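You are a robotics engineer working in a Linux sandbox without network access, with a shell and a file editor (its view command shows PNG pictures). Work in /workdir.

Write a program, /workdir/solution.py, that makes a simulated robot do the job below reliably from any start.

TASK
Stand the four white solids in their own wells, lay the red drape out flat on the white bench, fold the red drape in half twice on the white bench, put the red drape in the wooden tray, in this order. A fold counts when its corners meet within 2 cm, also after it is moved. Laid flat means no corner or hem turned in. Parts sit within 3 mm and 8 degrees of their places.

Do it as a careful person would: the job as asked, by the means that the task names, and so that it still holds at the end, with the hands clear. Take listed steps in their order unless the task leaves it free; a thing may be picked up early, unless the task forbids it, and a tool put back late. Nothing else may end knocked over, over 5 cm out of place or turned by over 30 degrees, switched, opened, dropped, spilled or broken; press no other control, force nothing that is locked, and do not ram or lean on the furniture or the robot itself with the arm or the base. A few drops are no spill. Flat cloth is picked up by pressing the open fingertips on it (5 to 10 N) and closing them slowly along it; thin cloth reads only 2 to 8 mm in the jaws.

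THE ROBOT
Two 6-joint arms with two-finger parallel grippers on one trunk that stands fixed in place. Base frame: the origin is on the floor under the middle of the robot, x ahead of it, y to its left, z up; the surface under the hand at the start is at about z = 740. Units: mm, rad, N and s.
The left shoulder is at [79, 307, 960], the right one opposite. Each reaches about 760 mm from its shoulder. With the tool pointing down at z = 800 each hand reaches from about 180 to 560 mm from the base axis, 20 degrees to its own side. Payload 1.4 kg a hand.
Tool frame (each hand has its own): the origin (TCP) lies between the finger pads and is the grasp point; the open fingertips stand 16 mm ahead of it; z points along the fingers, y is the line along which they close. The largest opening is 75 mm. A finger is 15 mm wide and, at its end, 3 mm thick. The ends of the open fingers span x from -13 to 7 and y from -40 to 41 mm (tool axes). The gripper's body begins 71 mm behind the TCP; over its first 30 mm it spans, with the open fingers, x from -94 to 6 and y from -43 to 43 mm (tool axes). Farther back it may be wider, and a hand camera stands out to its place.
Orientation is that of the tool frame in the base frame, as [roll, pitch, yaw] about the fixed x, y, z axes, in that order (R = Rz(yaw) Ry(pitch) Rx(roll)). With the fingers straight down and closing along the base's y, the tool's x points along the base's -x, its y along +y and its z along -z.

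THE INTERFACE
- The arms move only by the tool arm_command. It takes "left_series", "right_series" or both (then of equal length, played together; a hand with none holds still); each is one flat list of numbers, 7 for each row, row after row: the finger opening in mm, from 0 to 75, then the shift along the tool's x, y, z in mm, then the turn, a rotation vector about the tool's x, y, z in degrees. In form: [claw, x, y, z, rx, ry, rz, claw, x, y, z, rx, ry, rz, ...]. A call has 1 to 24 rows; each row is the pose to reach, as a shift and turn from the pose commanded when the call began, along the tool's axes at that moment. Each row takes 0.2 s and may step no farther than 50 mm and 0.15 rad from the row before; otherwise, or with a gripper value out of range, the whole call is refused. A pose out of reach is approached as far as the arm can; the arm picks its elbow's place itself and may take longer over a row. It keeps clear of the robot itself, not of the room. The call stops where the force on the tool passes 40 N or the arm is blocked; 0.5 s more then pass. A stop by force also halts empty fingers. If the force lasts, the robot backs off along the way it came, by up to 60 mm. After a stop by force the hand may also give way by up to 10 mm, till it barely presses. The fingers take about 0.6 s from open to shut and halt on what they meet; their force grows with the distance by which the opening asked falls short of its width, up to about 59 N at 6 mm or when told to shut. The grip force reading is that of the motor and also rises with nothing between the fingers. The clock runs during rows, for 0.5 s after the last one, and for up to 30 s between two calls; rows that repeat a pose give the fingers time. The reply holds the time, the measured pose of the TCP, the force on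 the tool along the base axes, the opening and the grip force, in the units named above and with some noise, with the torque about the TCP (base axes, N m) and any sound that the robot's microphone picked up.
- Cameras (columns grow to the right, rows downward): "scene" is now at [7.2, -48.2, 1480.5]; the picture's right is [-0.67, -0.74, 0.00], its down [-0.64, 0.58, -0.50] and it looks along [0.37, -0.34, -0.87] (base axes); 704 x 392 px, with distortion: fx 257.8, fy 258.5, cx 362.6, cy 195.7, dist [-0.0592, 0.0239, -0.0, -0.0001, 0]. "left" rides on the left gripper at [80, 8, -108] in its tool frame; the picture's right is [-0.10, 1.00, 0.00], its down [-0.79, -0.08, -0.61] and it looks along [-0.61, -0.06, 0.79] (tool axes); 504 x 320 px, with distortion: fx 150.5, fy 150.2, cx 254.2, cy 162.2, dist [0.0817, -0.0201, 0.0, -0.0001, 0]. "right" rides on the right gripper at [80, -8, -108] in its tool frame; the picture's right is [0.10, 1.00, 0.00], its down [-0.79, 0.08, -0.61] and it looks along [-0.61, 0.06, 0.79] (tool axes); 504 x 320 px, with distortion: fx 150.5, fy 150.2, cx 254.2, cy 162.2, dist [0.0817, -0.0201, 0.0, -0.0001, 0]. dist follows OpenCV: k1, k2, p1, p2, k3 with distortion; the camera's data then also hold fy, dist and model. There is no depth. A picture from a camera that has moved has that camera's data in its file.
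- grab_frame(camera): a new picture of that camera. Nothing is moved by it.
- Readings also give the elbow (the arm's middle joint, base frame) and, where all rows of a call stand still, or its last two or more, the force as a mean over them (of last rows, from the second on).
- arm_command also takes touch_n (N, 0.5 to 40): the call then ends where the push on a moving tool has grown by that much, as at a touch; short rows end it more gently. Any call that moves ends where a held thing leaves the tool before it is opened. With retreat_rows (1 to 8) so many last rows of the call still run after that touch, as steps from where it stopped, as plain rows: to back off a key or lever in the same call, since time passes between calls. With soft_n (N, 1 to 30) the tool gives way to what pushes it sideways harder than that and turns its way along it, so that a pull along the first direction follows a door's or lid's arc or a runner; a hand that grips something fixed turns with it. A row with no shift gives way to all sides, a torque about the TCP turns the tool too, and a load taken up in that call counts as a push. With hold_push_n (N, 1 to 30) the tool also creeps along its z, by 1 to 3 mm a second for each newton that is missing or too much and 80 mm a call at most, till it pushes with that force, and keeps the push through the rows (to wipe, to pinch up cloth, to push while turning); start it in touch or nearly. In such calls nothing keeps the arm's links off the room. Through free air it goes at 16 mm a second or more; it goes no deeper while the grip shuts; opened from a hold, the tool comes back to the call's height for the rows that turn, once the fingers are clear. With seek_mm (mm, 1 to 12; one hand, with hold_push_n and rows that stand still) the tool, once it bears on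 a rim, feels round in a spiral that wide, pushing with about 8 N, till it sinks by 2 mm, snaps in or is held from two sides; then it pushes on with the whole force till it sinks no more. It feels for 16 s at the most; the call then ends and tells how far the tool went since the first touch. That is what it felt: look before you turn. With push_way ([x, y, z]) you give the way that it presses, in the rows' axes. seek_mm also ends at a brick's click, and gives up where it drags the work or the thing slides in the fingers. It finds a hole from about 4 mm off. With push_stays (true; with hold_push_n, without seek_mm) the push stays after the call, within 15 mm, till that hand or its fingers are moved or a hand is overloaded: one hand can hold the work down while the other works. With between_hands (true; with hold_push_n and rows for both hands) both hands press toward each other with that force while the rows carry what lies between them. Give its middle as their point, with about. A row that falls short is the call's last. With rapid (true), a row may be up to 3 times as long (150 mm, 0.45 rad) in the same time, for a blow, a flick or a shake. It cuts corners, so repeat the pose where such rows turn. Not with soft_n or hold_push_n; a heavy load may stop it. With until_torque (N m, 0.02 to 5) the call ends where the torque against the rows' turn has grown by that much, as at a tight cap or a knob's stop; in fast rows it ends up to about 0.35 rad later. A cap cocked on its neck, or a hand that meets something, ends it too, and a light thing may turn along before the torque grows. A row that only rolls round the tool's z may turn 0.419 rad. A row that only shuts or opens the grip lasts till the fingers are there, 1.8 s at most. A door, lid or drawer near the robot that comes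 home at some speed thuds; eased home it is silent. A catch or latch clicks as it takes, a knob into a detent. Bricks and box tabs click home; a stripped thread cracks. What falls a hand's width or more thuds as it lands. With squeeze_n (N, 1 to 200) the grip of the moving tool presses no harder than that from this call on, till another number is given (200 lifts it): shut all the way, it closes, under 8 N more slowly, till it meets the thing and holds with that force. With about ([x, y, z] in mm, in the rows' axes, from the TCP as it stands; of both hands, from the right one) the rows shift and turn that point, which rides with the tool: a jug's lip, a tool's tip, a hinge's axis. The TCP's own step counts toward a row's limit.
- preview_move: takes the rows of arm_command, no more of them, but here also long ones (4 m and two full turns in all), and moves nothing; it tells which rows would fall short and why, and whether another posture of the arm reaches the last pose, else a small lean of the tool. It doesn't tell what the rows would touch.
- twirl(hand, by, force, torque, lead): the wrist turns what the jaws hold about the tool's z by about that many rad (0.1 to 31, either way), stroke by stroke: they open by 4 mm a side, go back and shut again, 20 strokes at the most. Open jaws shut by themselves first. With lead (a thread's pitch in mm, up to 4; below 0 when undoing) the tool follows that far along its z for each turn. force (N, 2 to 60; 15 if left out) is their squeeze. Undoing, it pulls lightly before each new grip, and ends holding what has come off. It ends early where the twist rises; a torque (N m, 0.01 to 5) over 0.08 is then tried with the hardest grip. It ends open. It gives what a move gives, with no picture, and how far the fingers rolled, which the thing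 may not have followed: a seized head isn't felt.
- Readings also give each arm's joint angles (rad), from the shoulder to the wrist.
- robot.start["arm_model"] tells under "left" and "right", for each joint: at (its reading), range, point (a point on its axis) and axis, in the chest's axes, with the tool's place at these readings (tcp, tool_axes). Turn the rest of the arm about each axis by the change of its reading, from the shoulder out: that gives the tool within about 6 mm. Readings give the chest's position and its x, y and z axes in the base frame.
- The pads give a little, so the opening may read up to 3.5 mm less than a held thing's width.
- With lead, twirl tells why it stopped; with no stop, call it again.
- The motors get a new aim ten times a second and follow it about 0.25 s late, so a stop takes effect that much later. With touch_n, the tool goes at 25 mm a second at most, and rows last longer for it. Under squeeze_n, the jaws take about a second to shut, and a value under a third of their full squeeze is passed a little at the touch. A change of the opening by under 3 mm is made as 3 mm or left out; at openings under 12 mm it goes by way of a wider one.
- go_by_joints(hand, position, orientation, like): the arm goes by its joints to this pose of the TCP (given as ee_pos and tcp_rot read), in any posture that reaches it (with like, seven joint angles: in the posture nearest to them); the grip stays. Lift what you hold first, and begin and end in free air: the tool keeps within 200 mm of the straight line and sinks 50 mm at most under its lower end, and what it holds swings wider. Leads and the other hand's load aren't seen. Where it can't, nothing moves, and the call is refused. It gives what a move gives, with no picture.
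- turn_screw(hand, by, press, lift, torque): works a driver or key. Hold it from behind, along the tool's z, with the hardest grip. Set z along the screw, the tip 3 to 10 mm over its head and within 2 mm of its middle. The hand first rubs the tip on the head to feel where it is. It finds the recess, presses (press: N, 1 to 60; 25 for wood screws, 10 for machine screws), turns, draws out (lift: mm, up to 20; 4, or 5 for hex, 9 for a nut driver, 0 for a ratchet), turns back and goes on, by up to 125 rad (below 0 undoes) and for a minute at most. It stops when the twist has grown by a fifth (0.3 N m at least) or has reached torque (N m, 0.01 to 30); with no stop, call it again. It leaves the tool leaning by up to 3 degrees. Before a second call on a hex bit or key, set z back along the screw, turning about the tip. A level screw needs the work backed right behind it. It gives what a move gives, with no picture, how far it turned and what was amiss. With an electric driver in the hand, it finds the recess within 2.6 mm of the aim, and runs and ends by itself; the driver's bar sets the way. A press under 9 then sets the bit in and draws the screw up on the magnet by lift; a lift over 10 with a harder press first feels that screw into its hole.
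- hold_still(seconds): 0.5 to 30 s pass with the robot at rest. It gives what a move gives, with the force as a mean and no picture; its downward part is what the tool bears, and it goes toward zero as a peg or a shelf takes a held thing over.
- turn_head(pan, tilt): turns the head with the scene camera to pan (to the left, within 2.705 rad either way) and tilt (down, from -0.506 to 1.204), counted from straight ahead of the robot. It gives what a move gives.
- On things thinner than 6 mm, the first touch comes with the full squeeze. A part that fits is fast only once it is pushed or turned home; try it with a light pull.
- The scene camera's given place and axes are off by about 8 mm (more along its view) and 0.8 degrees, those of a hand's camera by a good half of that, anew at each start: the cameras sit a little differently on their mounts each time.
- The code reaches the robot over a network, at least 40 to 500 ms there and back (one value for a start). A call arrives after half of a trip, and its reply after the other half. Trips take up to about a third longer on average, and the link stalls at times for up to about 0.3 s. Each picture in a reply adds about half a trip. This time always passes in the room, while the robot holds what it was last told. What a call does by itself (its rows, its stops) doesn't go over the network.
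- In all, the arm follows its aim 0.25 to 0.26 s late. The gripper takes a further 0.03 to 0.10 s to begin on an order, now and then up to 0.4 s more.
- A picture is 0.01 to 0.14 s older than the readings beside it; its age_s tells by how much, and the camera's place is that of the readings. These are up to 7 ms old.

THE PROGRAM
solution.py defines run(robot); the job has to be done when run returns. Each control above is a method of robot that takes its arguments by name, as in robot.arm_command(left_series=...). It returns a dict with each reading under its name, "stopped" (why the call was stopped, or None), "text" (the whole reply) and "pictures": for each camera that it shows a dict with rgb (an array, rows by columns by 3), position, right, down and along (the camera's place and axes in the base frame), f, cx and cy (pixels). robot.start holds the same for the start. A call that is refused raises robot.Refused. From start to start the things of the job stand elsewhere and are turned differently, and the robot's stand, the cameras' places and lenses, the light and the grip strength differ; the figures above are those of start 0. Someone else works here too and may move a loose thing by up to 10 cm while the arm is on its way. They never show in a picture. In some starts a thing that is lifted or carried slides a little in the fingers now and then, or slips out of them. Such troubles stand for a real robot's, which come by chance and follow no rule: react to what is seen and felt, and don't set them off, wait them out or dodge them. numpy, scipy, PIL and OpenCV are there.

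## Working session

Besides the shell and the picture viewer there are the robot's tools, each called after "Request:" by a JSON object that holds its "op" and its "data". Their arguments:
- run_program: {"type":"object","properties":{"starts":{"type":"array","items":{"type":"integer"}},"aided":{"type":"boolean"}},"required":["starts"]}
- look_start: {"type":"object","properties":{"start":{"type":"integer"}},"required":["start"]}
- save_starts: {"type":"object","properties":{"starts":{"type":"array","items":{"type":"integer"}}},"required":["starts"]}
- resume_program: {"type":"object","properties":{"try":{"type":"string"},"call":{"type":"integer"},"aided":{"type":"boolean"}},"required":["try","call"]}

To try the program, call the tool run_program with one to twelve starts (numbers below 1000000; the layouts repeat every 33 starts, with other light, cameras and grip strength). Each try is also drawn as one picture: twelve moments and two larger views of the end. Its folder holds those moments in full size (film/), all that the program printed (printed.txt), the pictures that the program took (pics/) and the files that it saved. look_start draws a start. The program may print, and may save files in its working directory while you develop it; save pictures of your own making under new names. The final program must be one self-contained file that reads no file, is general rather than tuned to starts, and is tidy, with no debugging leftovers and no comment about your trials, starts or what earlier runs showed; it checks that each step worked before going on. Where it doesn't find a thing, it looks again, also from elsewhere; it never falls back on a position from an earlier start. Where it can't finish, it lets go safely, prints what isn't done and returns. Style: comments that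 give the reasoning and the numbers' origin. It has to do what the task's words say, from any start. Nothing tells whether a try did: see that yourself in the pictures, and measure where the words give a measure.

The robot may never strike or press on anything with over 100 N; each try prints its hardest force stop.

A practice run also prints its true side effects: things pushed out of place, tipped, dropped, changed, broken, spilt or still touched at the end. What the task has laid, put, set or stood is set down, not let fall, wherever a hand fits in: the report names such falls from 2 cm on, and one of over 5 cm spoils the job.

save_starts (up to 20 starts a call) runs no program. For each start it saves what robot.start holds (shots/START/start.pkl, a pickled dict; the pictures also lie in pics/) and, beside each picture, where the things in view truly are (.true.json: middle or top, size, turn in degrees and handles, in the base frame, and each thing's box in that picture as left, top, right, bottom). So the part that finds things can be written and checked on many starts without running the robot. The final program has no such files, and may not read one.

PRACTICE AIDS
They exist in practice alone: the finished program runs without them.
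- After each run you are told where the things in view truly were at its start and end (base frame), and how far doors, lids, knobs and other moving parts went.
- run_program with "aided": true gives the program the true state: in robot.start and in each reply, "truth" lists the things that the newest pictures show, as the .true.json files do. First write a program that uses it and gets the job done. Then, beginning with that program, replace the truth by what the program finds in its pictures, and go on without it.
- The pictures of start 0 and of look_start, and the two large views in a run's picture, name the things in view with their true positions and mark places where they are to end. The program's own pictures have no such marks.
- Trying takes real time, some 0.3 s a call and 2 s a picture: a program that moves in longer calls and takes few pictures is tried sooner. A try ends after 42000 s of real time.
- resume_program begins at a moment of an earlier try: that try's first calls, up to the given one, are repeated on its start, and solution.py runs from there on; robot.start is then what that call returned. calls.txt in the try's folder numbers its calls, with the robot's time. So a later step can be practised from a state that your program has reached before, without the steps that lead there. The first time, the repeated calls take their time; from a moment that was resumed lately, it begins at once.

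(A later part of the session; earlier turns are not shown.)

```bash
cd /workdir && cat src/80_spread*
```

```text
# ------------------------------------------------------- spreading the drape

ROUNDS = 45  # of laying and stroking together
BLUNT = 10.0  # blur alone rounds a corner off by up to so much
CORNER = 0.3
HANG = DRAPE - 28          # how much of the drape hangs from a pinched edge
PLEATED_HANG = DRAPE - 64  # and from a pleated hem


def near_hem(sheet):
    """The left and the right end of the side of a prism that faces the robot."""
    return sheet.place(sheet.corners[1:3])


def is_whole(quad):
    """The cloth is springy, so whatever is turned in takes 20 mm or more from the outline."""
    return quad.outline.area > 0.945 * DRAPE ** 2 and quad.lengths.min() > DRAPE - 22 and quad.blunt.max() < BLUNT


def is_flat(quad):
    return is_whole(quad) and quad.waves.max() < 14 and abs(quad.out[0] @ quad.out[1] + quad.out[2] @ quad.out[3]) < 0.15


def is_hem(quad, side):
    return abs(quad.lengths[side] - DRAPE) < 45 and quad.waves[side] < 25


class Spreading:
    """The second step: from a heap to a flat square.

    Two tips of the outline are lifted, pulled apart and drawn over the bench, till a whole
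    hem trails out. Then the drape is lifted by that hem and laid again.
    """

    def __init__(self, hands):
        self.cell, self.hands, self.site = hands.cell, hands, None
        self.by_hem = 0      # how often on end it has been laid by a hem
        self.last_held = []  # where the hands let go
        self.missed = []     # where they have got no hold since then
        self.stroked = []    # and the corners over which they have stroked

    def run(self):
        cell, hands = self.cell, self.hands
        for _ in range(ROUNDS):
            view, site = cell.glance(), self.site
            self.site = clear_site(cell, site)
            quad = Quad(Outline(view if self.site is site else cell.glance()), self.site.yaw)
            drape("spread"); keep(cell, site=(self.site.p, self.site.R), by_hem=self.by_hem); show(quad.outline.view, [], "spread", [quad.outline.points])  # dev
            try:
                if self.smooth(quad):
                    continue
                if is_flat(quad):
                    return
                grips, turn, by_hem = self.choose(quad)
                self.missed += [grip.pinch.inner for grip in grips]
                self.take(grips, quad.outline)
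                self.stroked, self.by_hem = [], by_hem * (self.by_hem + 1)
                self.lay(turn, by_hem) if len(grips) == 2 else self.trail(*grips)
                self.missed = []
            except Failed as trouble:
                print(f"Taking the drape anew: {trouble}.")
                hands.give_up(self.site)
        raise Failed("the drape would not lie flat")

    def smooth(self, quad):
        """Stroke out the corners of the near or the far hem that are turned in; tells whether that was done."""
        hands, spread = self.hands, quad.outline.area > 0.85 * DRAPE ** 2
        for side, corners in ((1, (1, 2)), (3, (0, 3)))[:1 + spread]:
            choices = {arm: corner_partings(quad.corners[k], -unit(quad.out[k] + quad.out[k - 1]), quad.blunt[k])
                       for arm, k in zip(self.cell.arms, corners)
                       # Once it is spread, even a slight curl is pressed out, as it would count in the folds.
                       if self.stroked.count(k) < 2 and (BLUNT if k in self.stroked or not spread else 4) < quad.blunt[k] < 45}
            if choices and is_hem(quad, side):
                self.stroked += [k for arm, k in zip(self.cell.arms, corners) if arm in choices]
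                grips = len(choices) == 2 and hands.pair(*choices.values()) or [
                    grip for arm, pinches in choices.items() for grip in hands.grips(arm, pinches)][:1]
                if grips:
                    hands.iron(grips, 16, IRONING, quad.outline)
                    return True
        return False

    def landing(self):
        """Where the ends of a pleated hem are laid; it has to be drawn a little to come taut."""
        return near_hem(self.site) - 10 * self.site.R[:, 0]

    def promise(self, tip):
        """A factor that makes a tip the less worth trying, the more often it has been tried in vain."""
        return 0.3 ** sum(norm(tip.p - p) < 60 for p in self.missed)

    def pairs(self, outline):
        """Pairs of tips, anticlockwise, by how likely they are to be the ends of one hem."""
        pairs = []
        for a, b in itertools.permutations(outline.tips(), 2):
            span, way = norm(b.p - a.p), unit(b.p - a.p)
            edge = outline.run(a.index, (b.index - a.index) % len(outline.points) * OUTLINE_STEP)
            bulge = np.cross(edge - a.p, way)[:, 2]
            straight = 1 / (1 + (bulge.max() / 20) ** 2 + (bulge.min() / 40) ** 2)
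            merit = (a.cornerness + 0.2) * (b.cornerness + 0.2) * straight * min(span / DRAPE, 2 - span / DRAPE) ** 2
            # The same grips would only give the same shape again.
            if self.last_held and cdist([a.p, b.p], self.last_held).min(1).max() < 70:
                merit *= 0.1 + 0.5 * a.cornerness * b.cornerness
            merit *= self.promise(a) * self.promise(b)
            if span > 170 and len(edge) < 0.55 * len(outline.points):
                pairs.append((merit * self.cell.chance.uniform(0.7, 1), a, b))
        return sorted(pairs, key=first, reverse=True)

    def turn(self, left, right):
        """The turn that lines two places up with the site."""
        return wrap(self.site.yaw + np.pi / 2 - heading(left - right))

    def tip_grips(self, left, right, across):
        return self.hands.pair(*((corner_pleats if CORNER < tip.cornerness else tip_pinches)(tip.p, tip.hems, across)
                                 for tip in (left, right)))

    def choose(self, quad):
        """The grips for the next lay, the turn that lines them up with the site, and whether they hold a hem."""
        for grips, turn, by_hem in self.choices(quad):
            if grips and abs(turn) < 1.9:
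                return grips, turn, by_hem
        raise Failed("no part of the drape is within reach")

    def choices(self, quad):
        hands, outline, pairs = self.hands, quad.outline, self.pairs(quad.outline)[:12]
        if outline.area < 0.38 * DRAPE ** 2 and len(self.missed) < 4 and not self.last_held:
            # A gathered square keeps its hems round the outside, so the heap's front is about one hem.
            back, leftward = self.cell.bench.R.T[:2]
            a, b = outline.end(leftward - back), outline.end(-leftward - 0.2 * back)
            a.cornerness, b.cornerness = 1.0, 0.0
            yield self.tip_grips(a, b, back), self.turn(a.p, b.p), False
        if self.by_hem < 2:
            for _, a, b in pairs:
                if abs(norm(b.p - a.p) - DRAPE) < 25 and min(a.cornerness, b.cornerness) * self.promise(a) > 0.02:
                    yield hands.hem_pair((a.p, b.p), self.landing()), self.turn(a.p, b.p), True
        best = 0.0, None, 0.0
        for merit, a, b in pairs:
            across = np.cross(UP, unit(b.p - a.p))
            for left, right in ((a, b), (b, a)):
                turn = self.turn(left.p, right.p)
                grips = merit > best[0] and abs(turn) < 1.9 and self.tip_grips(left, right, across)
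                if grips:
                    # Fingers that close along the lifted edge curl the hems beside it.
                    share = np.prod([0.3 + 0.7 * (grip.pinch.way @ across) ** 4 for grip in grips])
                    print("  pair %.3f %.2f" % (merit, share), [(t.p[:2].round().tolist(), round(float(t.cornerness), 2), is_corner(t.p)) for t in (left, right)])  # dev
                    best = max(best, (merit * share * (1 - 0.15 * turn ** 2), grips, turn), key=first)
        yield *best[1:], False
        for tip in sorted(outline.tips(), reverse=True,
                          key=lambda tip: self.promise(tip) * (tip.cornerness + self.cell.chance.uniform(0, 0.5))):
            yield hands.grips(self.cell.nearest_arm(tip.p), tip_pinches(tip.p, tip.hems, np.zeros(3)))[:1], 0.0, False

    def take(self, grips, outline):
        """Pinch; a hand that gets nothing tries again farther in, as a raised tip looks farther out than it is."""
        hands = self.hands
        hands.approach(grips, outline)
        hands.pinch(grips)
        for grip in grips:
            if grip.arm.width < EMPTY:
                deeper = type(grip.pinch)(grip.pinch.inner + 15 * grip.pinch.way, grip.pinch.way)
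                hands.pinch([Grip(grip.arm, deeper, grip.yaw, grip.lean)])
                if grip.arm.width < EMPTY:
                    raise Moved("the fingers got no cloth")

    def lay(self, turn, pleated):
        """Lift the drape clear, pull it taut and draw it over the bench.

        A pleated hem is drawn toward the robot, so that it lands with the same face up. Anything
        else is drawn away, so that the free corners come to lie near, where they are easy to pleat.
        """
        cell, hands, site = self.cell, self.hands, self.site
        hang, span = PLEATED_HANG if pleated else HANG, norm(fingertips(cell.left.pose) - fingertips(cell.right.pose))
        hands.raise_both(120, rest=0)
        hands.carry(hands.abreast(site, span, (40 if pleated else -40, hang + 45)), rz(turn), step=35)
        span = hands.stretch(560)
        hands.carry(hands.abreast(site, span, (210 if pleated else -190, hang + 22)), rest=6)
        if pleated:
            keep(cell, site=(site.p, site.R), span=span, held=[((g.pinch.inner, g.pinch.way), g.yaw, g.lean, hands.bearing[a], hands.tilt[a]) for a, g in hands.held.items()])  # dev
            hands.set_down(self.landing(), span, (hang - 27, hang - 20))
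        else:
            hands.carry(hands.abreast(site, min(span, DRAPE), (-130, hang - 20), (115, 45), (130, 25)), step=28)
            hands.release(site.R[:, 0])
        self.last_held = [at_height(fingertips(arm.goal), BENCH_Z) for arm in cell.arms]

    def trail(self, grip):
        """With one hand, string the drape out across the site, where both hands get at it."""
        side, self.last_held = -SIDE[grip.arm.hand], []
        way = self.site.place(np.array([[0, -60 * side, HANG], [0, 170 * side, 20]]))
        self.hands.carry({grip.arm: [fingertips(grip.arm.goal) + 200 * UP, *way]}, step=20)
        self.hands.release(side * self.site.R[:, 1])
```

```bash
cd /workdir && cat src/75_hands*
```

```text
# -------------------------------------------------------- handling the drape

FINGERTIP = np.array([0.0, 0.0, TIP])
TIP_HALF = 7.0  # half the length of a fingertip's end
PRESS = 7.0  # N
IRONING = 10.0  # N; with less, the joints' friction lets one finger lift off as they open
EMPTY = 0.6  # shut fingers read 0 mm, with one layer between them 1.4 mm or more


class Pinch:
    """Where the two fingertips come down: the inner one on the cloth, where it stays, and the
    outer one on the bench beside it, from where it shoves the edge against the other."""

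    span = 58.0
    tipped = 0.033  # rad; the outer finger stands 2 mm lower, so that no edge gets under it
    drift = 0.5     # the share of the span by which the hand moves as it shuts
    rise = 0.0      # the height of the point midway between the fingertips

    def __init__(self, inner, way, merit=0.0, span=None):
        self.inner, self.way, self.merit, self.span = at_height(inner, BENCH_Z), way, merit, span or self.span
        self.p, self.outer = self.inner - self.span / 2 * way, self.inner - self.span * way
        self.yaw = heading(way) + np.pi / 2


class Pleat(Pinch):
    """A pinch with both fingertips on the cloth.

    The cloth keeps the crease of a pinch, so that an edge stays turned in after it.
    A pleat, though, can be drawn flat again by the fingers that made it.
    """

    span, tipped = 64.0, 0.0
    margin = 16.0  # from the hems to the outer fingertip, which may land 8 mm off
    depth = span + margin


class Parting(Pleat):
    """Fingertips that have opened on the cloth; the inner one pins it, and the outer one draws it taut."""

    span, tipped = 74.0, -0.01


class ShortPleat(Pleat):
    """For a corner of which little lies bare."""

    span, depth = 52.0, 66.0


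class MiddlePleat(Pleat):
    """A pleat that both fingers gather alike, so that its ridge forms midway."""

    span, drift = 50.0, 0.0


class Scoop(Pinch):
    """Slanted fingers, of which the outer one slides under an edge that stands up, 2 mm over the bench."""

    span, tipped = 40.0, 0.55
    rise = 2 + span / 2 * np.sin(tipped)


class TrayParting(Parting):
    """The same on the folded drape in the tray."""

    tipped, rise = 0.0, 7.0


class Dab(Pinch):
    """Shut fingertips that only press on the cloth."""

    span, tipped = 0.0, 0.0


class Spread(Dab):
    """Open fingertips that only press on the cloth."""

    span = 74.0


def hem_pleats(left, right):
    """Pleats at both ends of a hem, as seen from outside the cloth."""
    along = unit(right - left)
    inward = np.cross(UP, along)
    return [Pleat(end + Pleat.margin * way + Pleat.depth * inward, inward) for end, way in ((left, along), (right, -along))]


def middle_pleats(left, right, margins=(Pleat.margin, Pleat.margin), kind=MiddlePleat):
    """Pleats at both ends of a line along which the drape is to be lifted."""
    along = unit(right - left)
    away = np.cross(UP, along)
    return [kind(end + margin * way + kind.span / 2 * away, away)
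            for end, way, margin in zip((left, right), (along, -along), margins)]


SKEWS = np.radians(np.arange(-45, 46, 15))
BITE = 30.0


def tip_pinches(point, hems, across):
    """Ways to pinch a tip of the cloth; it hangs best from fingers that close across the lifted edge."""
    middle = unit(hems[0] + hems[1])
    # From here on the cloth is wide enough for a fingertip that is a few millimetres off.
    base = point + min(14 / norm(np.cross(middle, hems[0])), 30) * middle
    return [Pinch(base + BITE * way, way, 0.2 * way @ across) for way in (rz(skew) @ middle for skew in SKEWS)]


def corner_pleats(point, hems, across):
    """Ways to pleat a true corner, so far from its tip that the cloth's weight opens the crease again."""
    lifted, side = sorted(hems, key=lambda hem: hem @ across)
    outer = point + Pleat.margin * lifted + (ShortPleat.depth - ShortPleat.span) * side
    return [ShortPleat(outer + ShortPleat.span * way, way, way @ side - 0.6)
            for way in (unit(side + share * lifted) for share in (0.0, 0.25, 0.55, 1.0))]


def corner_partings(corner, inward, blunt):
    """Ways to stroke out a corner of which so much is turned in; its tip lies twice as far in."""
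    return [Parting(corner + 15 * abs(skew) * inward + max(66, 2 * blunt + 22) * rz(skew) @ inward, rz(skew) @ inward,
                    -0.3 * abs(skew)) for skew in SKEWS]


class Grip:
    """A way for an arm to stand on a pinch."""

    def __init__(self, arm, pinch, yaw, lean):
        self.arm, self.pinch, self.yaw, self.lean = arm, pinch, yaw, lean
        self.R = turn_matrix(pinch.tipped * np.cross(pinch.way, UP)) @ tool_turn(yaw, lean)
        self.facing = np.sign(self.R[:, 1] @ pinch.way)  # which of the fingers is the inner one
        self.merit = pinch.merit - 0.3 * lean ** 2
        self.q = arm.joints(*self.pose())

    def pose(self, height=0.0, shut=False):
        """The tool's pose with the lowest corners of its fingertips so high over the bench."""
        lowest = FINGERTIP - [TIP_HALF * np.clip(8 * self.R[2, 0], -1, 1), 0, 0]
        middle = self.pinch.p + shut * self.pinch.drift * self.pinch.span * self.pinch.way - self.R @ FINGERTIP
        return at_height(middle, BENCH_Z + self.pinch.rise + height - self.R[2] @ lowest), self.R


def resampled(points, count):
    """So many points at even steps along a broken line, its first point left out."""
    return spread_over(points, count, np.cumsum(np.append(0, norm(np.diff(points, axis=0)) + 1e-6)))


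def give_way(wishes, tilts, obstacles=()):
    """Tilt hands about their fingertips ({arm: (place, turn)}) no more than reach, obstacles and each other demand.

    The search begins at tilts, a rotation vector for each hand. Gives the new
    tilts, the joint angles by hand, and by how much the worst margin falls short.
    """
    def poses(x):
        turns = [turn_matrix(tilt) @ R for tilt, (_, R) in zip(x.reshape(-1, 3), wishes.values())]
        return {arm: (tip - R @ FINGERTIP, R) for R, (arm, (tip, _)) in zip(turns, wishes.items())}

    def joints(x):
        return {arm.hand: arm.joints(*pose) for arm, pose in poses(x).items()}

    def lacks(x):
        margins = [arm.leeways(*pose) - 0.1 for arm, pose in poses(x).items()]
        for p, R in poses(x).values():
            balls = OPEN_HAND[BEHIND_FINGERS]
            margins += [[(thing.gap(p + balls[:, :3] @ R.T) - balls[:, 3] - 12).min() / 100] for thing in obstacles]
        if len(wishes) == 2:
            margins.append([(arms_gap(**joints(x)) - ARMS_APART) / 150])
        return np.maximum(-np.concatenate(margins), 0)

    def residuals(x):
        # A twist about the vertical wrinkles the cloth more than a tilt does.
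        return np.concatenate([x * np.tile([1, 1, 1.5], len(wishes)), 0.7 * (x - tilts), 15 * lacks(x)])

    if tilts.any() or lacks(tilts).any():
        tilts = least_squares(lambda x: residuals(x - 1), tilts + 1, diff_step=2e-3, ftol=1e-2, xtol=1e-3,
                              x_scale=0.1, max_nfev=25).x.round(3) - 1
    return tilts, joints(tilts), lacks(tilts).max()


def tilted(toward, degrees):
    """The turn that takes the top of an upright hand that way."""
    return turn_matrix(np.radians(degrees) * np.cross(UP, toward))


def openings(grips):
    return {grip.arm: grip.pinch.span for grip in grips}


def fingertips(pose):
    return pose[0] + pose[1] @ FINGERTIP


class Hands:
    """Pinching, carrying and releasing cloth."""

    def __init__(self, cell):
        self.cell = cell
        self.held = {}     # the grip of each arm that holds cloth
        self.bearing = {}  # the turn that is wished for its hand
        self.tilt = {}     # and how that has given way

    def obstacles(self, tray):
        """What the hands must keep clear of; of the tray, only its walls."""
        walls = [TRAY_WALL.at(tray.place(136 * level(side)), tray.R @ rz(side)) for side in np.arange(4) * np.pi / 2]
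        return walls + [thing for thing in self.cell.obstacles(but=SHEET) if thing is not self.cell.tray]

    def grips(self, arm, pinches, tray=None):
        """The grips of an arm on any of the pinches that are within its reach, the best first."""
        grips, obstacles, balls = [], self.obstacles(tray or self.cell.tray), hand_balls(pinches[0].span)
        balls = balls[balls[:, 2] < 0]  # the fingertips are meant to touch the bench
        pinches = [pinch for pinch in pinches if min(
            thing.gap(np.linspace(pinch.outer, pinch.inner, 4) + 6 * UP).min() for thing in obstacles) > 15]
        for pinch, flip in itertools.product(pinches, (0, np.pi)):
            azimuth = heading(pinch.p - arm.shoulder)
            for lean in LEANS:
                grip = Grip(arm, pinch, azimuth + wrap(pinch.yaw + flip - azimuth), lean)
                ease = self.cell.ease(arm, *grip.pose(), balls, obstacles)
                grip.merit += min(ease, 0.45) - 0.03 * abs(grip.yaw - azimuth)
                grips += [grip] * bool(ease > 0.05)
        return sorted(grips, key=lambda grip: -grip.merit)

    def pair(self, for_left, for_right, suits=bool, tray=None):
        """The best grips of both hands, on their choices of pinches, that keep the arms apart, or None."""
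        lefts = list(filter(suits, self.grips(self.cell.left, for_left, tray)))
        pairs = itertools.product(lefts, lefts and filter(suits, self.grips(self.cell.right, for_right, tray)))
        for pair in sorted(pairs, key=lambda pair: -pair[0].merit - pair[1].merit)[:8000]:
            if (arms_gap(pair[0].q, pair[1].q) > ARMS_APART
                    and arms_gap(*(grip.arm.joints(*grip.pose(LIFT)) for grip in pair)) > ARMS_APART):
                return pair
        return None

    def hem_pair(self, ends, goals):
        """Grips on the ends of a hem with which it can be set down again at goals, or None."""
        landings = {(arm, grip.facing) for arm, pleat in zip(self.cell.arms, hem_pleats(*goals))
                    for grip in self.grips(arm, [Parting(pleat.inner, pleat.way)])}
        return self.pair(*zip(hem_pleats(*ends)), lambda grip: (grip.arm, grip.facing) in landings)

    def hover(self, grips):
        self.cell.travel_all({grip.arm: grip.pose(LIFT) for grip in grips}, claw=openings(grips), rest=0)
        self.cell.play({grip.arm: grip.arm.line(*grip.pose(40), 20) for grip in grips})

    def approach(self, grips, outline):
        """Bring the hands over their pinches, and see that the drape still lies as in outline."""
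        cell = self.cell
        self.hover(grips)
        shares = [outline.agreement(cell.look(grip.arm), grip.pinch.p) for grip in grips]
        for grip, share in zip(grips, shares): print("   agreement %.2f" % share, grip.arm.hand, grip.pinch.inner[:2], np.degrees([grip.yaw, grip.lean]).round(), "%.2f" % grip.merit, type(grip.pinch).__name__)  # dev
        if min(shares) < 0.75:
            # Glare can hide the cloth's colour from a hand's camera, so the head has the last word.
            view = cell.glance()
            if min(outline.agreement(view, grip.pinch.p) for grip in grips) < 0.88:
                raise Moved("the drape no longer lies where it was seen")
            self.hover(grips)

    def press(self, grips, force):
        """Set the fingertips down and press them on."""
        cell, arms = self.cell, [grip.arm for grip in grips]
        cell.play({grip.arm: grip.arm.line(*grip.pose(30), 20, rows=3) for grip in grips}, claw=openings(grips))
        cell.settle(arms, tries=2)
        cell.play({grip.arm: grip.arm.line(*grip.pose(8), 6) for grip in grips}, rest=0)
        if any(arm.pose[0][2] > arm.goal[0][2] + 13 for arm in arms):
            raise Moved("a finger has landed on something")
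        if grips[0].pinch.drift == 0: print("   hover", *[arm.pose[0] - arm.goal[0] for arm in arms])  # dev
        cell.play({grip.arm: grip.arm.line(*grip.pose(), rows=4) for grip in grips}, push=-force * UP)
        for grip in grips:
            self.bearing[grip.arm], self.tilt[grip.arm] = grip.R, np.zeros(3)

    def press_exactly(self, grips, force):
        """Press, and step again till the fingertips stand right along the line on which they close."""
        self.press(grips, force)
        aims = {grip: grip.pose()[0] for grip in grips}
        for _ in range(4):
            misses = {grip: (grip.pinch.p - fingertips(grip.arm.pose)) @ grip.pinch.way for grip in grips}
            print("   misses", np.array(list(misses.values())))  # dev
            off = [grip for grip in grips if abs(misses[grip]) > 3.5]
            if not off:
                return
            for grip in off:
                aims[grip] += 0.6 * misses[grip] * grip.pinch.way
            self.cell.play({grip.arm: grip.arm.line(grip.arm.goal[0] + 14 * UP, rows=2) for grip in off}, rest=0)
            self.cell.play({grip.arm: grip.arm.line(aims[grip] + 8 * UP, rows=2) for grip in off}, rest=0)
            self.cell.play({grip.arm: grip.arm.line(aims[grip], rows=4) for grip in off}, push=-force * UP)

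    def pinch(self, grips, rows=10):
        """Press the open fingertips down, close them slowly and lift them a little."""
        cell, arms = self.cell, [grip.arm for grip in grips]
        self.press(grips, PRESS)
        for arm in arms: print("   pressed", arm.hand, arm.pose[0] - arm.goal[0], arm.force)  # dev
        self.held.update({grip.arm: grip for grip in grips})
        cell.play({grip.arm: grip.arm.line(*grip.pose(shut=True), rows=rows) for grip in grips},
                  push=-PRESS * UP, claw=0.0)
        for arm in arms: print("   shut", arm.hand, arm.pose[0] - arm.goal[0], arm.force)  # dev
        cell.play({grip.arm: grip.arm.line(*grip.pose(15, shut=True), 7) for grip in grips})
        print("   widths", [arm.width for arm in arms], "call", SPY[0].calls)  # dev

    def scoop(self, grips, far):
        """Set the fingers down, advance them so far and shut them."""
        cell, arms = self.cell, [grip.arm for grip in grips]
        cell.play({grip.arm: grip.arm.line(*grip.pose(25), 20, rows=2) for grip in grips}, claw=openings(grips))
        cell.settle(arms, tries=2)
        cell.play({grip.arm: grip.arm.line(*grip.pose(), 6) for grip in grips}, rest=0)
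        cell.play({grip.arm: grip.arm.line(grip.arm.goal[0] + far * grip.pinch.way, step=6) for grip in grips})
        print("   scoop", *[g.arm.pose[0] - g.arm.goal[0] for g in grips]); trace(cell, "under", look=cell.right)  # dev
        cell.stay(arms, 6, claw=0.0)
        for grip in grips:
            self.held[grip.arm], self.bearing[grip.arm], self.tilt[grip.arm] = grip, grip.R, np.zeros(3)
        if any(arm.width < EMPTY for arm in arms):
            raise Moved("the fingers got no cloth")

    def take(self, grips, outline):
        self.approach(grips, outline)
        self.pinch(grips)
        if any(grip.arm.width < EMPTY for grip in grips):
            raise Moved("the fingers got no cloth")

    def carry(self, ways, turn=np.eye(3), step=25.0, **options):
        """Take the fingertips along broken lines ({arm: points}) while the hands turn by a matrix, or by one each.

        Cloth doesn't mind a twist, so the hands give way as far as the arms need it.
        """
        lines = [[fingertips(arm.goal), *points] for arm, points in ways.items()]
        vectors = {arm: turn_vector(turn[arm] if isinstance(turn, dict) else turn) for arm in ways}
        count = int(max(*150 * norm(list(vectors.values())),
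                        *(norm(np.diff(line, axis=0)).sum() for line in lines)) / step) + 1
        tilts, rows = np.concatenate([self.tilt[arm] for arm in ways]), []
        worst = 0  # dev
        for t, *places in zip(np.arange(1, count + 1) / count, *(resampled(line, count) for line in lines)):
            near = [thing for thing in self.cell.obstacles(but=SHEET) if thing.gap(np.array(places)).min() < 180]
            tilts, joints, lack = give_way({arm: (p, turn_matrix(t * vectors[arm]) @ self.bearing[arm])
                                            for arm, p in zip(ways, places)}, tilts, near)
            worst = max(worst, lack)  # dev
            if lack > 0.2:
                print("   lack %.2f" % lack, places, np.degrees(tilts).round())  # dev
                raise Failed("the hands cannot carry the drape that way")
            rows.append(joints)
        if worst > 0.02 or abs(tilts).max() > 0.5: print("   lack %.2f" % worst, np.degrees(tilts).round())  # dev
        for arm, tilt in zip(ways, tilts.reshape(-1, 3)):
            self.tilt[arm], self.bearing[arm] = tilt, turn_matrix(vectors[arm]) @ self.bearing[arm]
        self.cell.play({arm: [row[arm.hand] for row in rows] for arm in ways}, **options)
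        if any(arm.claw == 0 and arm.width < EMPTY for arm in self.held):
            raise Failed("the drape has slipped from the fingers")

    def slide_plan(self, start, end, turn):
        """The best grips at both ends of a slide, during which the hand turns."""
        plans = []
        for arm, way in itertools.product(self.cell.arms, np.arange(4) * np.pi / 4):
            ends = [self.grips(arm, [Spread(p + Spread.span / 2 * level(yaw), level(yaw))])
                    for p, yaw in ((start, way), (end, way + turn))]
            plans += [(a.merit + b.merit, a, b) for a, b in itertools.product(*ends) if abs(b.yaw - a.yaw - turn) < 1]
        if not plans:
            raise Failed("no hand can slide the folded drape there")
        return max(plans, key=first)[1:]

    def slide(self, outline, start, end, turn):
        """Press two spread fingertips on the folded drape and take it along the bench."""
        start, end = self.slide_plan(start, end, turn)
        self.approach([start], outline)
        self.press([start], 4)
        count = int(max(norm(end.pinch.p - start.pinch.p) / 12, abs(end.yaw - start.yaw) / 0.08)) + 2
        knots = spread_over([(grip.yaw, grip.lean, *grip.pinch.p) for grip in (start, end)], count)
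        rows = [Grip(start.arm, Dab(p, level(yaw + np.pi / 2)), yaw, lean).q for yaw, lean, *p in knots]
        self.cell.play({start.arm: rows}, push=-3 * UP)
        print("   slid", start.arm.pose[0] - start.arm.goal[0], start.arm.force, np.degrees(turn_vector(start.arm.pose[1] @ start.arm.goal[1].T)))  # dev
        self.cell.move(start.arm, start.arm.goal[0] + LIFT * UP, step=12, rest=0)

    def raise_both(self, height, rest=2):
        self.carry({arm: [fingertips(arm.goal) + height * UP] for arm in self.cell.arms}, step=16, rest=rest)

    def iron(self, ends, span, force, outline):
        """Press the fingertips down so far apart, and open them to the grips ends."""
        cell = self.cell
        grips = [Grip(end.arm, type(end.pinch)(end.pinch.inner, end.pinch.way, span=span), end.yaw, end.lean) for end in ends]
        self.approach(grips, outline)
        self.press(grips, force)
        cell.play({end.arm: end.arm.line(end.pose()[0], rows=10) for end in ends}, push=-force * UP, claw=Parting.span)
        print("   ironed", *[(g.arm.pose[0] - g.arm.goal[0], g.arm.force, "tilt %.1f" % np.degrees(g.facing * g.arm.pose[1][2, 1])) for g in ends])  # dev
        cell.play({end.arm: end.arm.line(end.pose(LIFT)[0], step=15) for end in ends}, rest=0)

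    def abreast(self, frame, span, *stations):
        """Ways for both hands, span apart, through stations (x, z) of a frame."""
        return {arm: [frame.place(np.array([x, side * span / 2, z])) for x, z in stations]
                for arm, side in zip(self.cell.arms, (1, -1))}

    def set_down(self, ends, span, station):
        """Lay the ends of a pleated hem at these places, coming through a station (so far short, so high).

        The fingers land pointing ahead, which splays the hem out, and go on low, so that no slack gets
        under them. Then they are pressed down and opened, which draws the pleats out.
        """
        cell, along = self.cell, unit(ends[0] - ends[1])
        # The soft arms lag by 7 mm each while they keep the hem taut.
        ends = np.mean(ends, 0) + np.outer((1, -1), (span / 2 + 7 + Pleat.margin) * along)
        grips = self.pair(*([Parting(pleat.inner, pleat.way)] for pleat in hem_pleats(*ends)),
                          lambda grip: grip.facing == self.held[grip.arm].facing)
        if not grips:
            raise Failed("the hem cannot be set down there")
        back = grips[0].pinch.way

        def ways(*stations):
            return {grip.arm: [grip.pinch.inner + by * back + z * UP for by, z in stations] for grip in grips}

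        def rows(height, **options):
            return {grip.arm: grip.arm.line(grip.pose(height, shut=True)[0] + 10 * back, grip.R, **options) for grip in grips}

        self.carry(ways(station, (70, 48)), tilted(back, 30), step=20, rest=0)
        self.carry(ways((48, 24), (48, 9)), step=10, rest=0)
        cell.play(rows(7, step=10), rest=1)
        cell.play(rows(0, rows=3), push=-IRONING * UP)
        trace(cell, "set", SHEET.at(ends.mean(0), rz(heading(back))), False)  # dev
        cell.play({grip.arm: grip.arm.line(grip.pose()[0], rows=12) for grip in grips}, push=-IRONING * UP, claw=Parting.span)
        print("   opened", *[(g.arm.pose[0] - g.arm.goal[0], g.arm.force, "tilt %.1f" % np.degrees(g.facing * g.arm.pose[1][2, 1])) for g in grips])  # dev
        cell.play({grip.arm: grip.arm.line(grip.arm.goal[0] + side * 12 * along, step=4)
                   for grip, side in zip(grips, (1, -1))}, push=-4 * UP)
        cell.play({grip.arm: grip.arm.line(grip.arm.goal[0] + LIFT * UP, step=15) for grip in grips}, rest=0)
        self.held = {}

    def release(self, toward, opening=50.0, comb=()):
        """Open toward one side only, so that the finger that bears on the cloth doesn't drag it, and rise.

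        The pinched hem stands up between the fingers and would topple back. To comb it flat,
        the fingertips first pass points that are given from where they are, with heights over the bench.
        """
        opened, ways, middle = {}, {}, np.mean([arm.goal[0] for arm in self.held], 0)
        for arm in self.held:
            p, R = arm.goal
            out = opening / 2 * R[:, 1] * np.sign(R[:, 1] @ (toward + 0.5 * unit(p - middle)))
            opened[arm] = [fingertips(arm.goal) + out + 2 * max(0.0, -out[2]) * UP]
            foot = at_height(opened[arm][0], BENCH_Z + abs(out[2]) + TIP_HALF * abs(R[2, 0]))
            ways[arm] = opened[arm] + [foot + point for point in comb]
        self.carry(opened, step=6, claw=opening)
        self.carry({arm: way + [way[-1] + LIFT * UP] for arm, way in ways.items()}, step=10 if len(comb) else 20)
        self.held = {}

    def give_up(self, site):
        """After a mishap: lower what is still held onto the site, and get the hands clear."""
        cell = self.cell
        self.held = {arm: grip for arm, grip in self.held.items() if arm.claw == 0 and arm.width > EMPTY}
        idle = [arm for arm in cell.arms if arm not in self.held]
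        try:
            if idle:
                cell.let_go(idle, Pinch.span)
                cell.park(idle)
            if self.held:
                tips = {arm: fingertips(arm.goal) for arm in self.held}
                middle = np.mean(list(tips.values()), 0)
                # Cloth that hangs is drawn out over the site; cloth that lies is left there.
                way = [at_height(middle, BENCH_Z + 20)]
                if middle[2] > CLEAR_Z:
                    way = site.place(np.array([[-60, 0, middle[2] - BENCH_Z], [130, 0, 20]]))
                self.carry({arm: tip - middle + np.array(way) for arm, tip in tips.items()}, step=20)
                self.release(site.R[:, 0])
        except Failed as trouble:
            print(f"Letting go where the hands are: {trouble}.")
            for arm in cell.arms:
                arm.claw = Pinch.span
            cell.back_off(cell.arms)
            self.held = {}

    def stretch(self, most):
        """Draw the hands apart till the cloth between them is taut; gives their distance."""
        left, right = arms = self.cell.arms
        while True:
            ends = [fingertips(arm.goal) for arm in arms]
            asked, span = norm(ends[0] - ends[1]), norm(fingertips(left.pose) - fingertips(right.pose))
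            if asked - span > 14 or asked > most:
                print("   stretch %.0f %.0f" % (asked, span))  # dev
                return span
            out = 12 * unit(ends[0] - ends[1])
            self.carry({left: [ends[0] + out], right: [ends[1] - out]})
```

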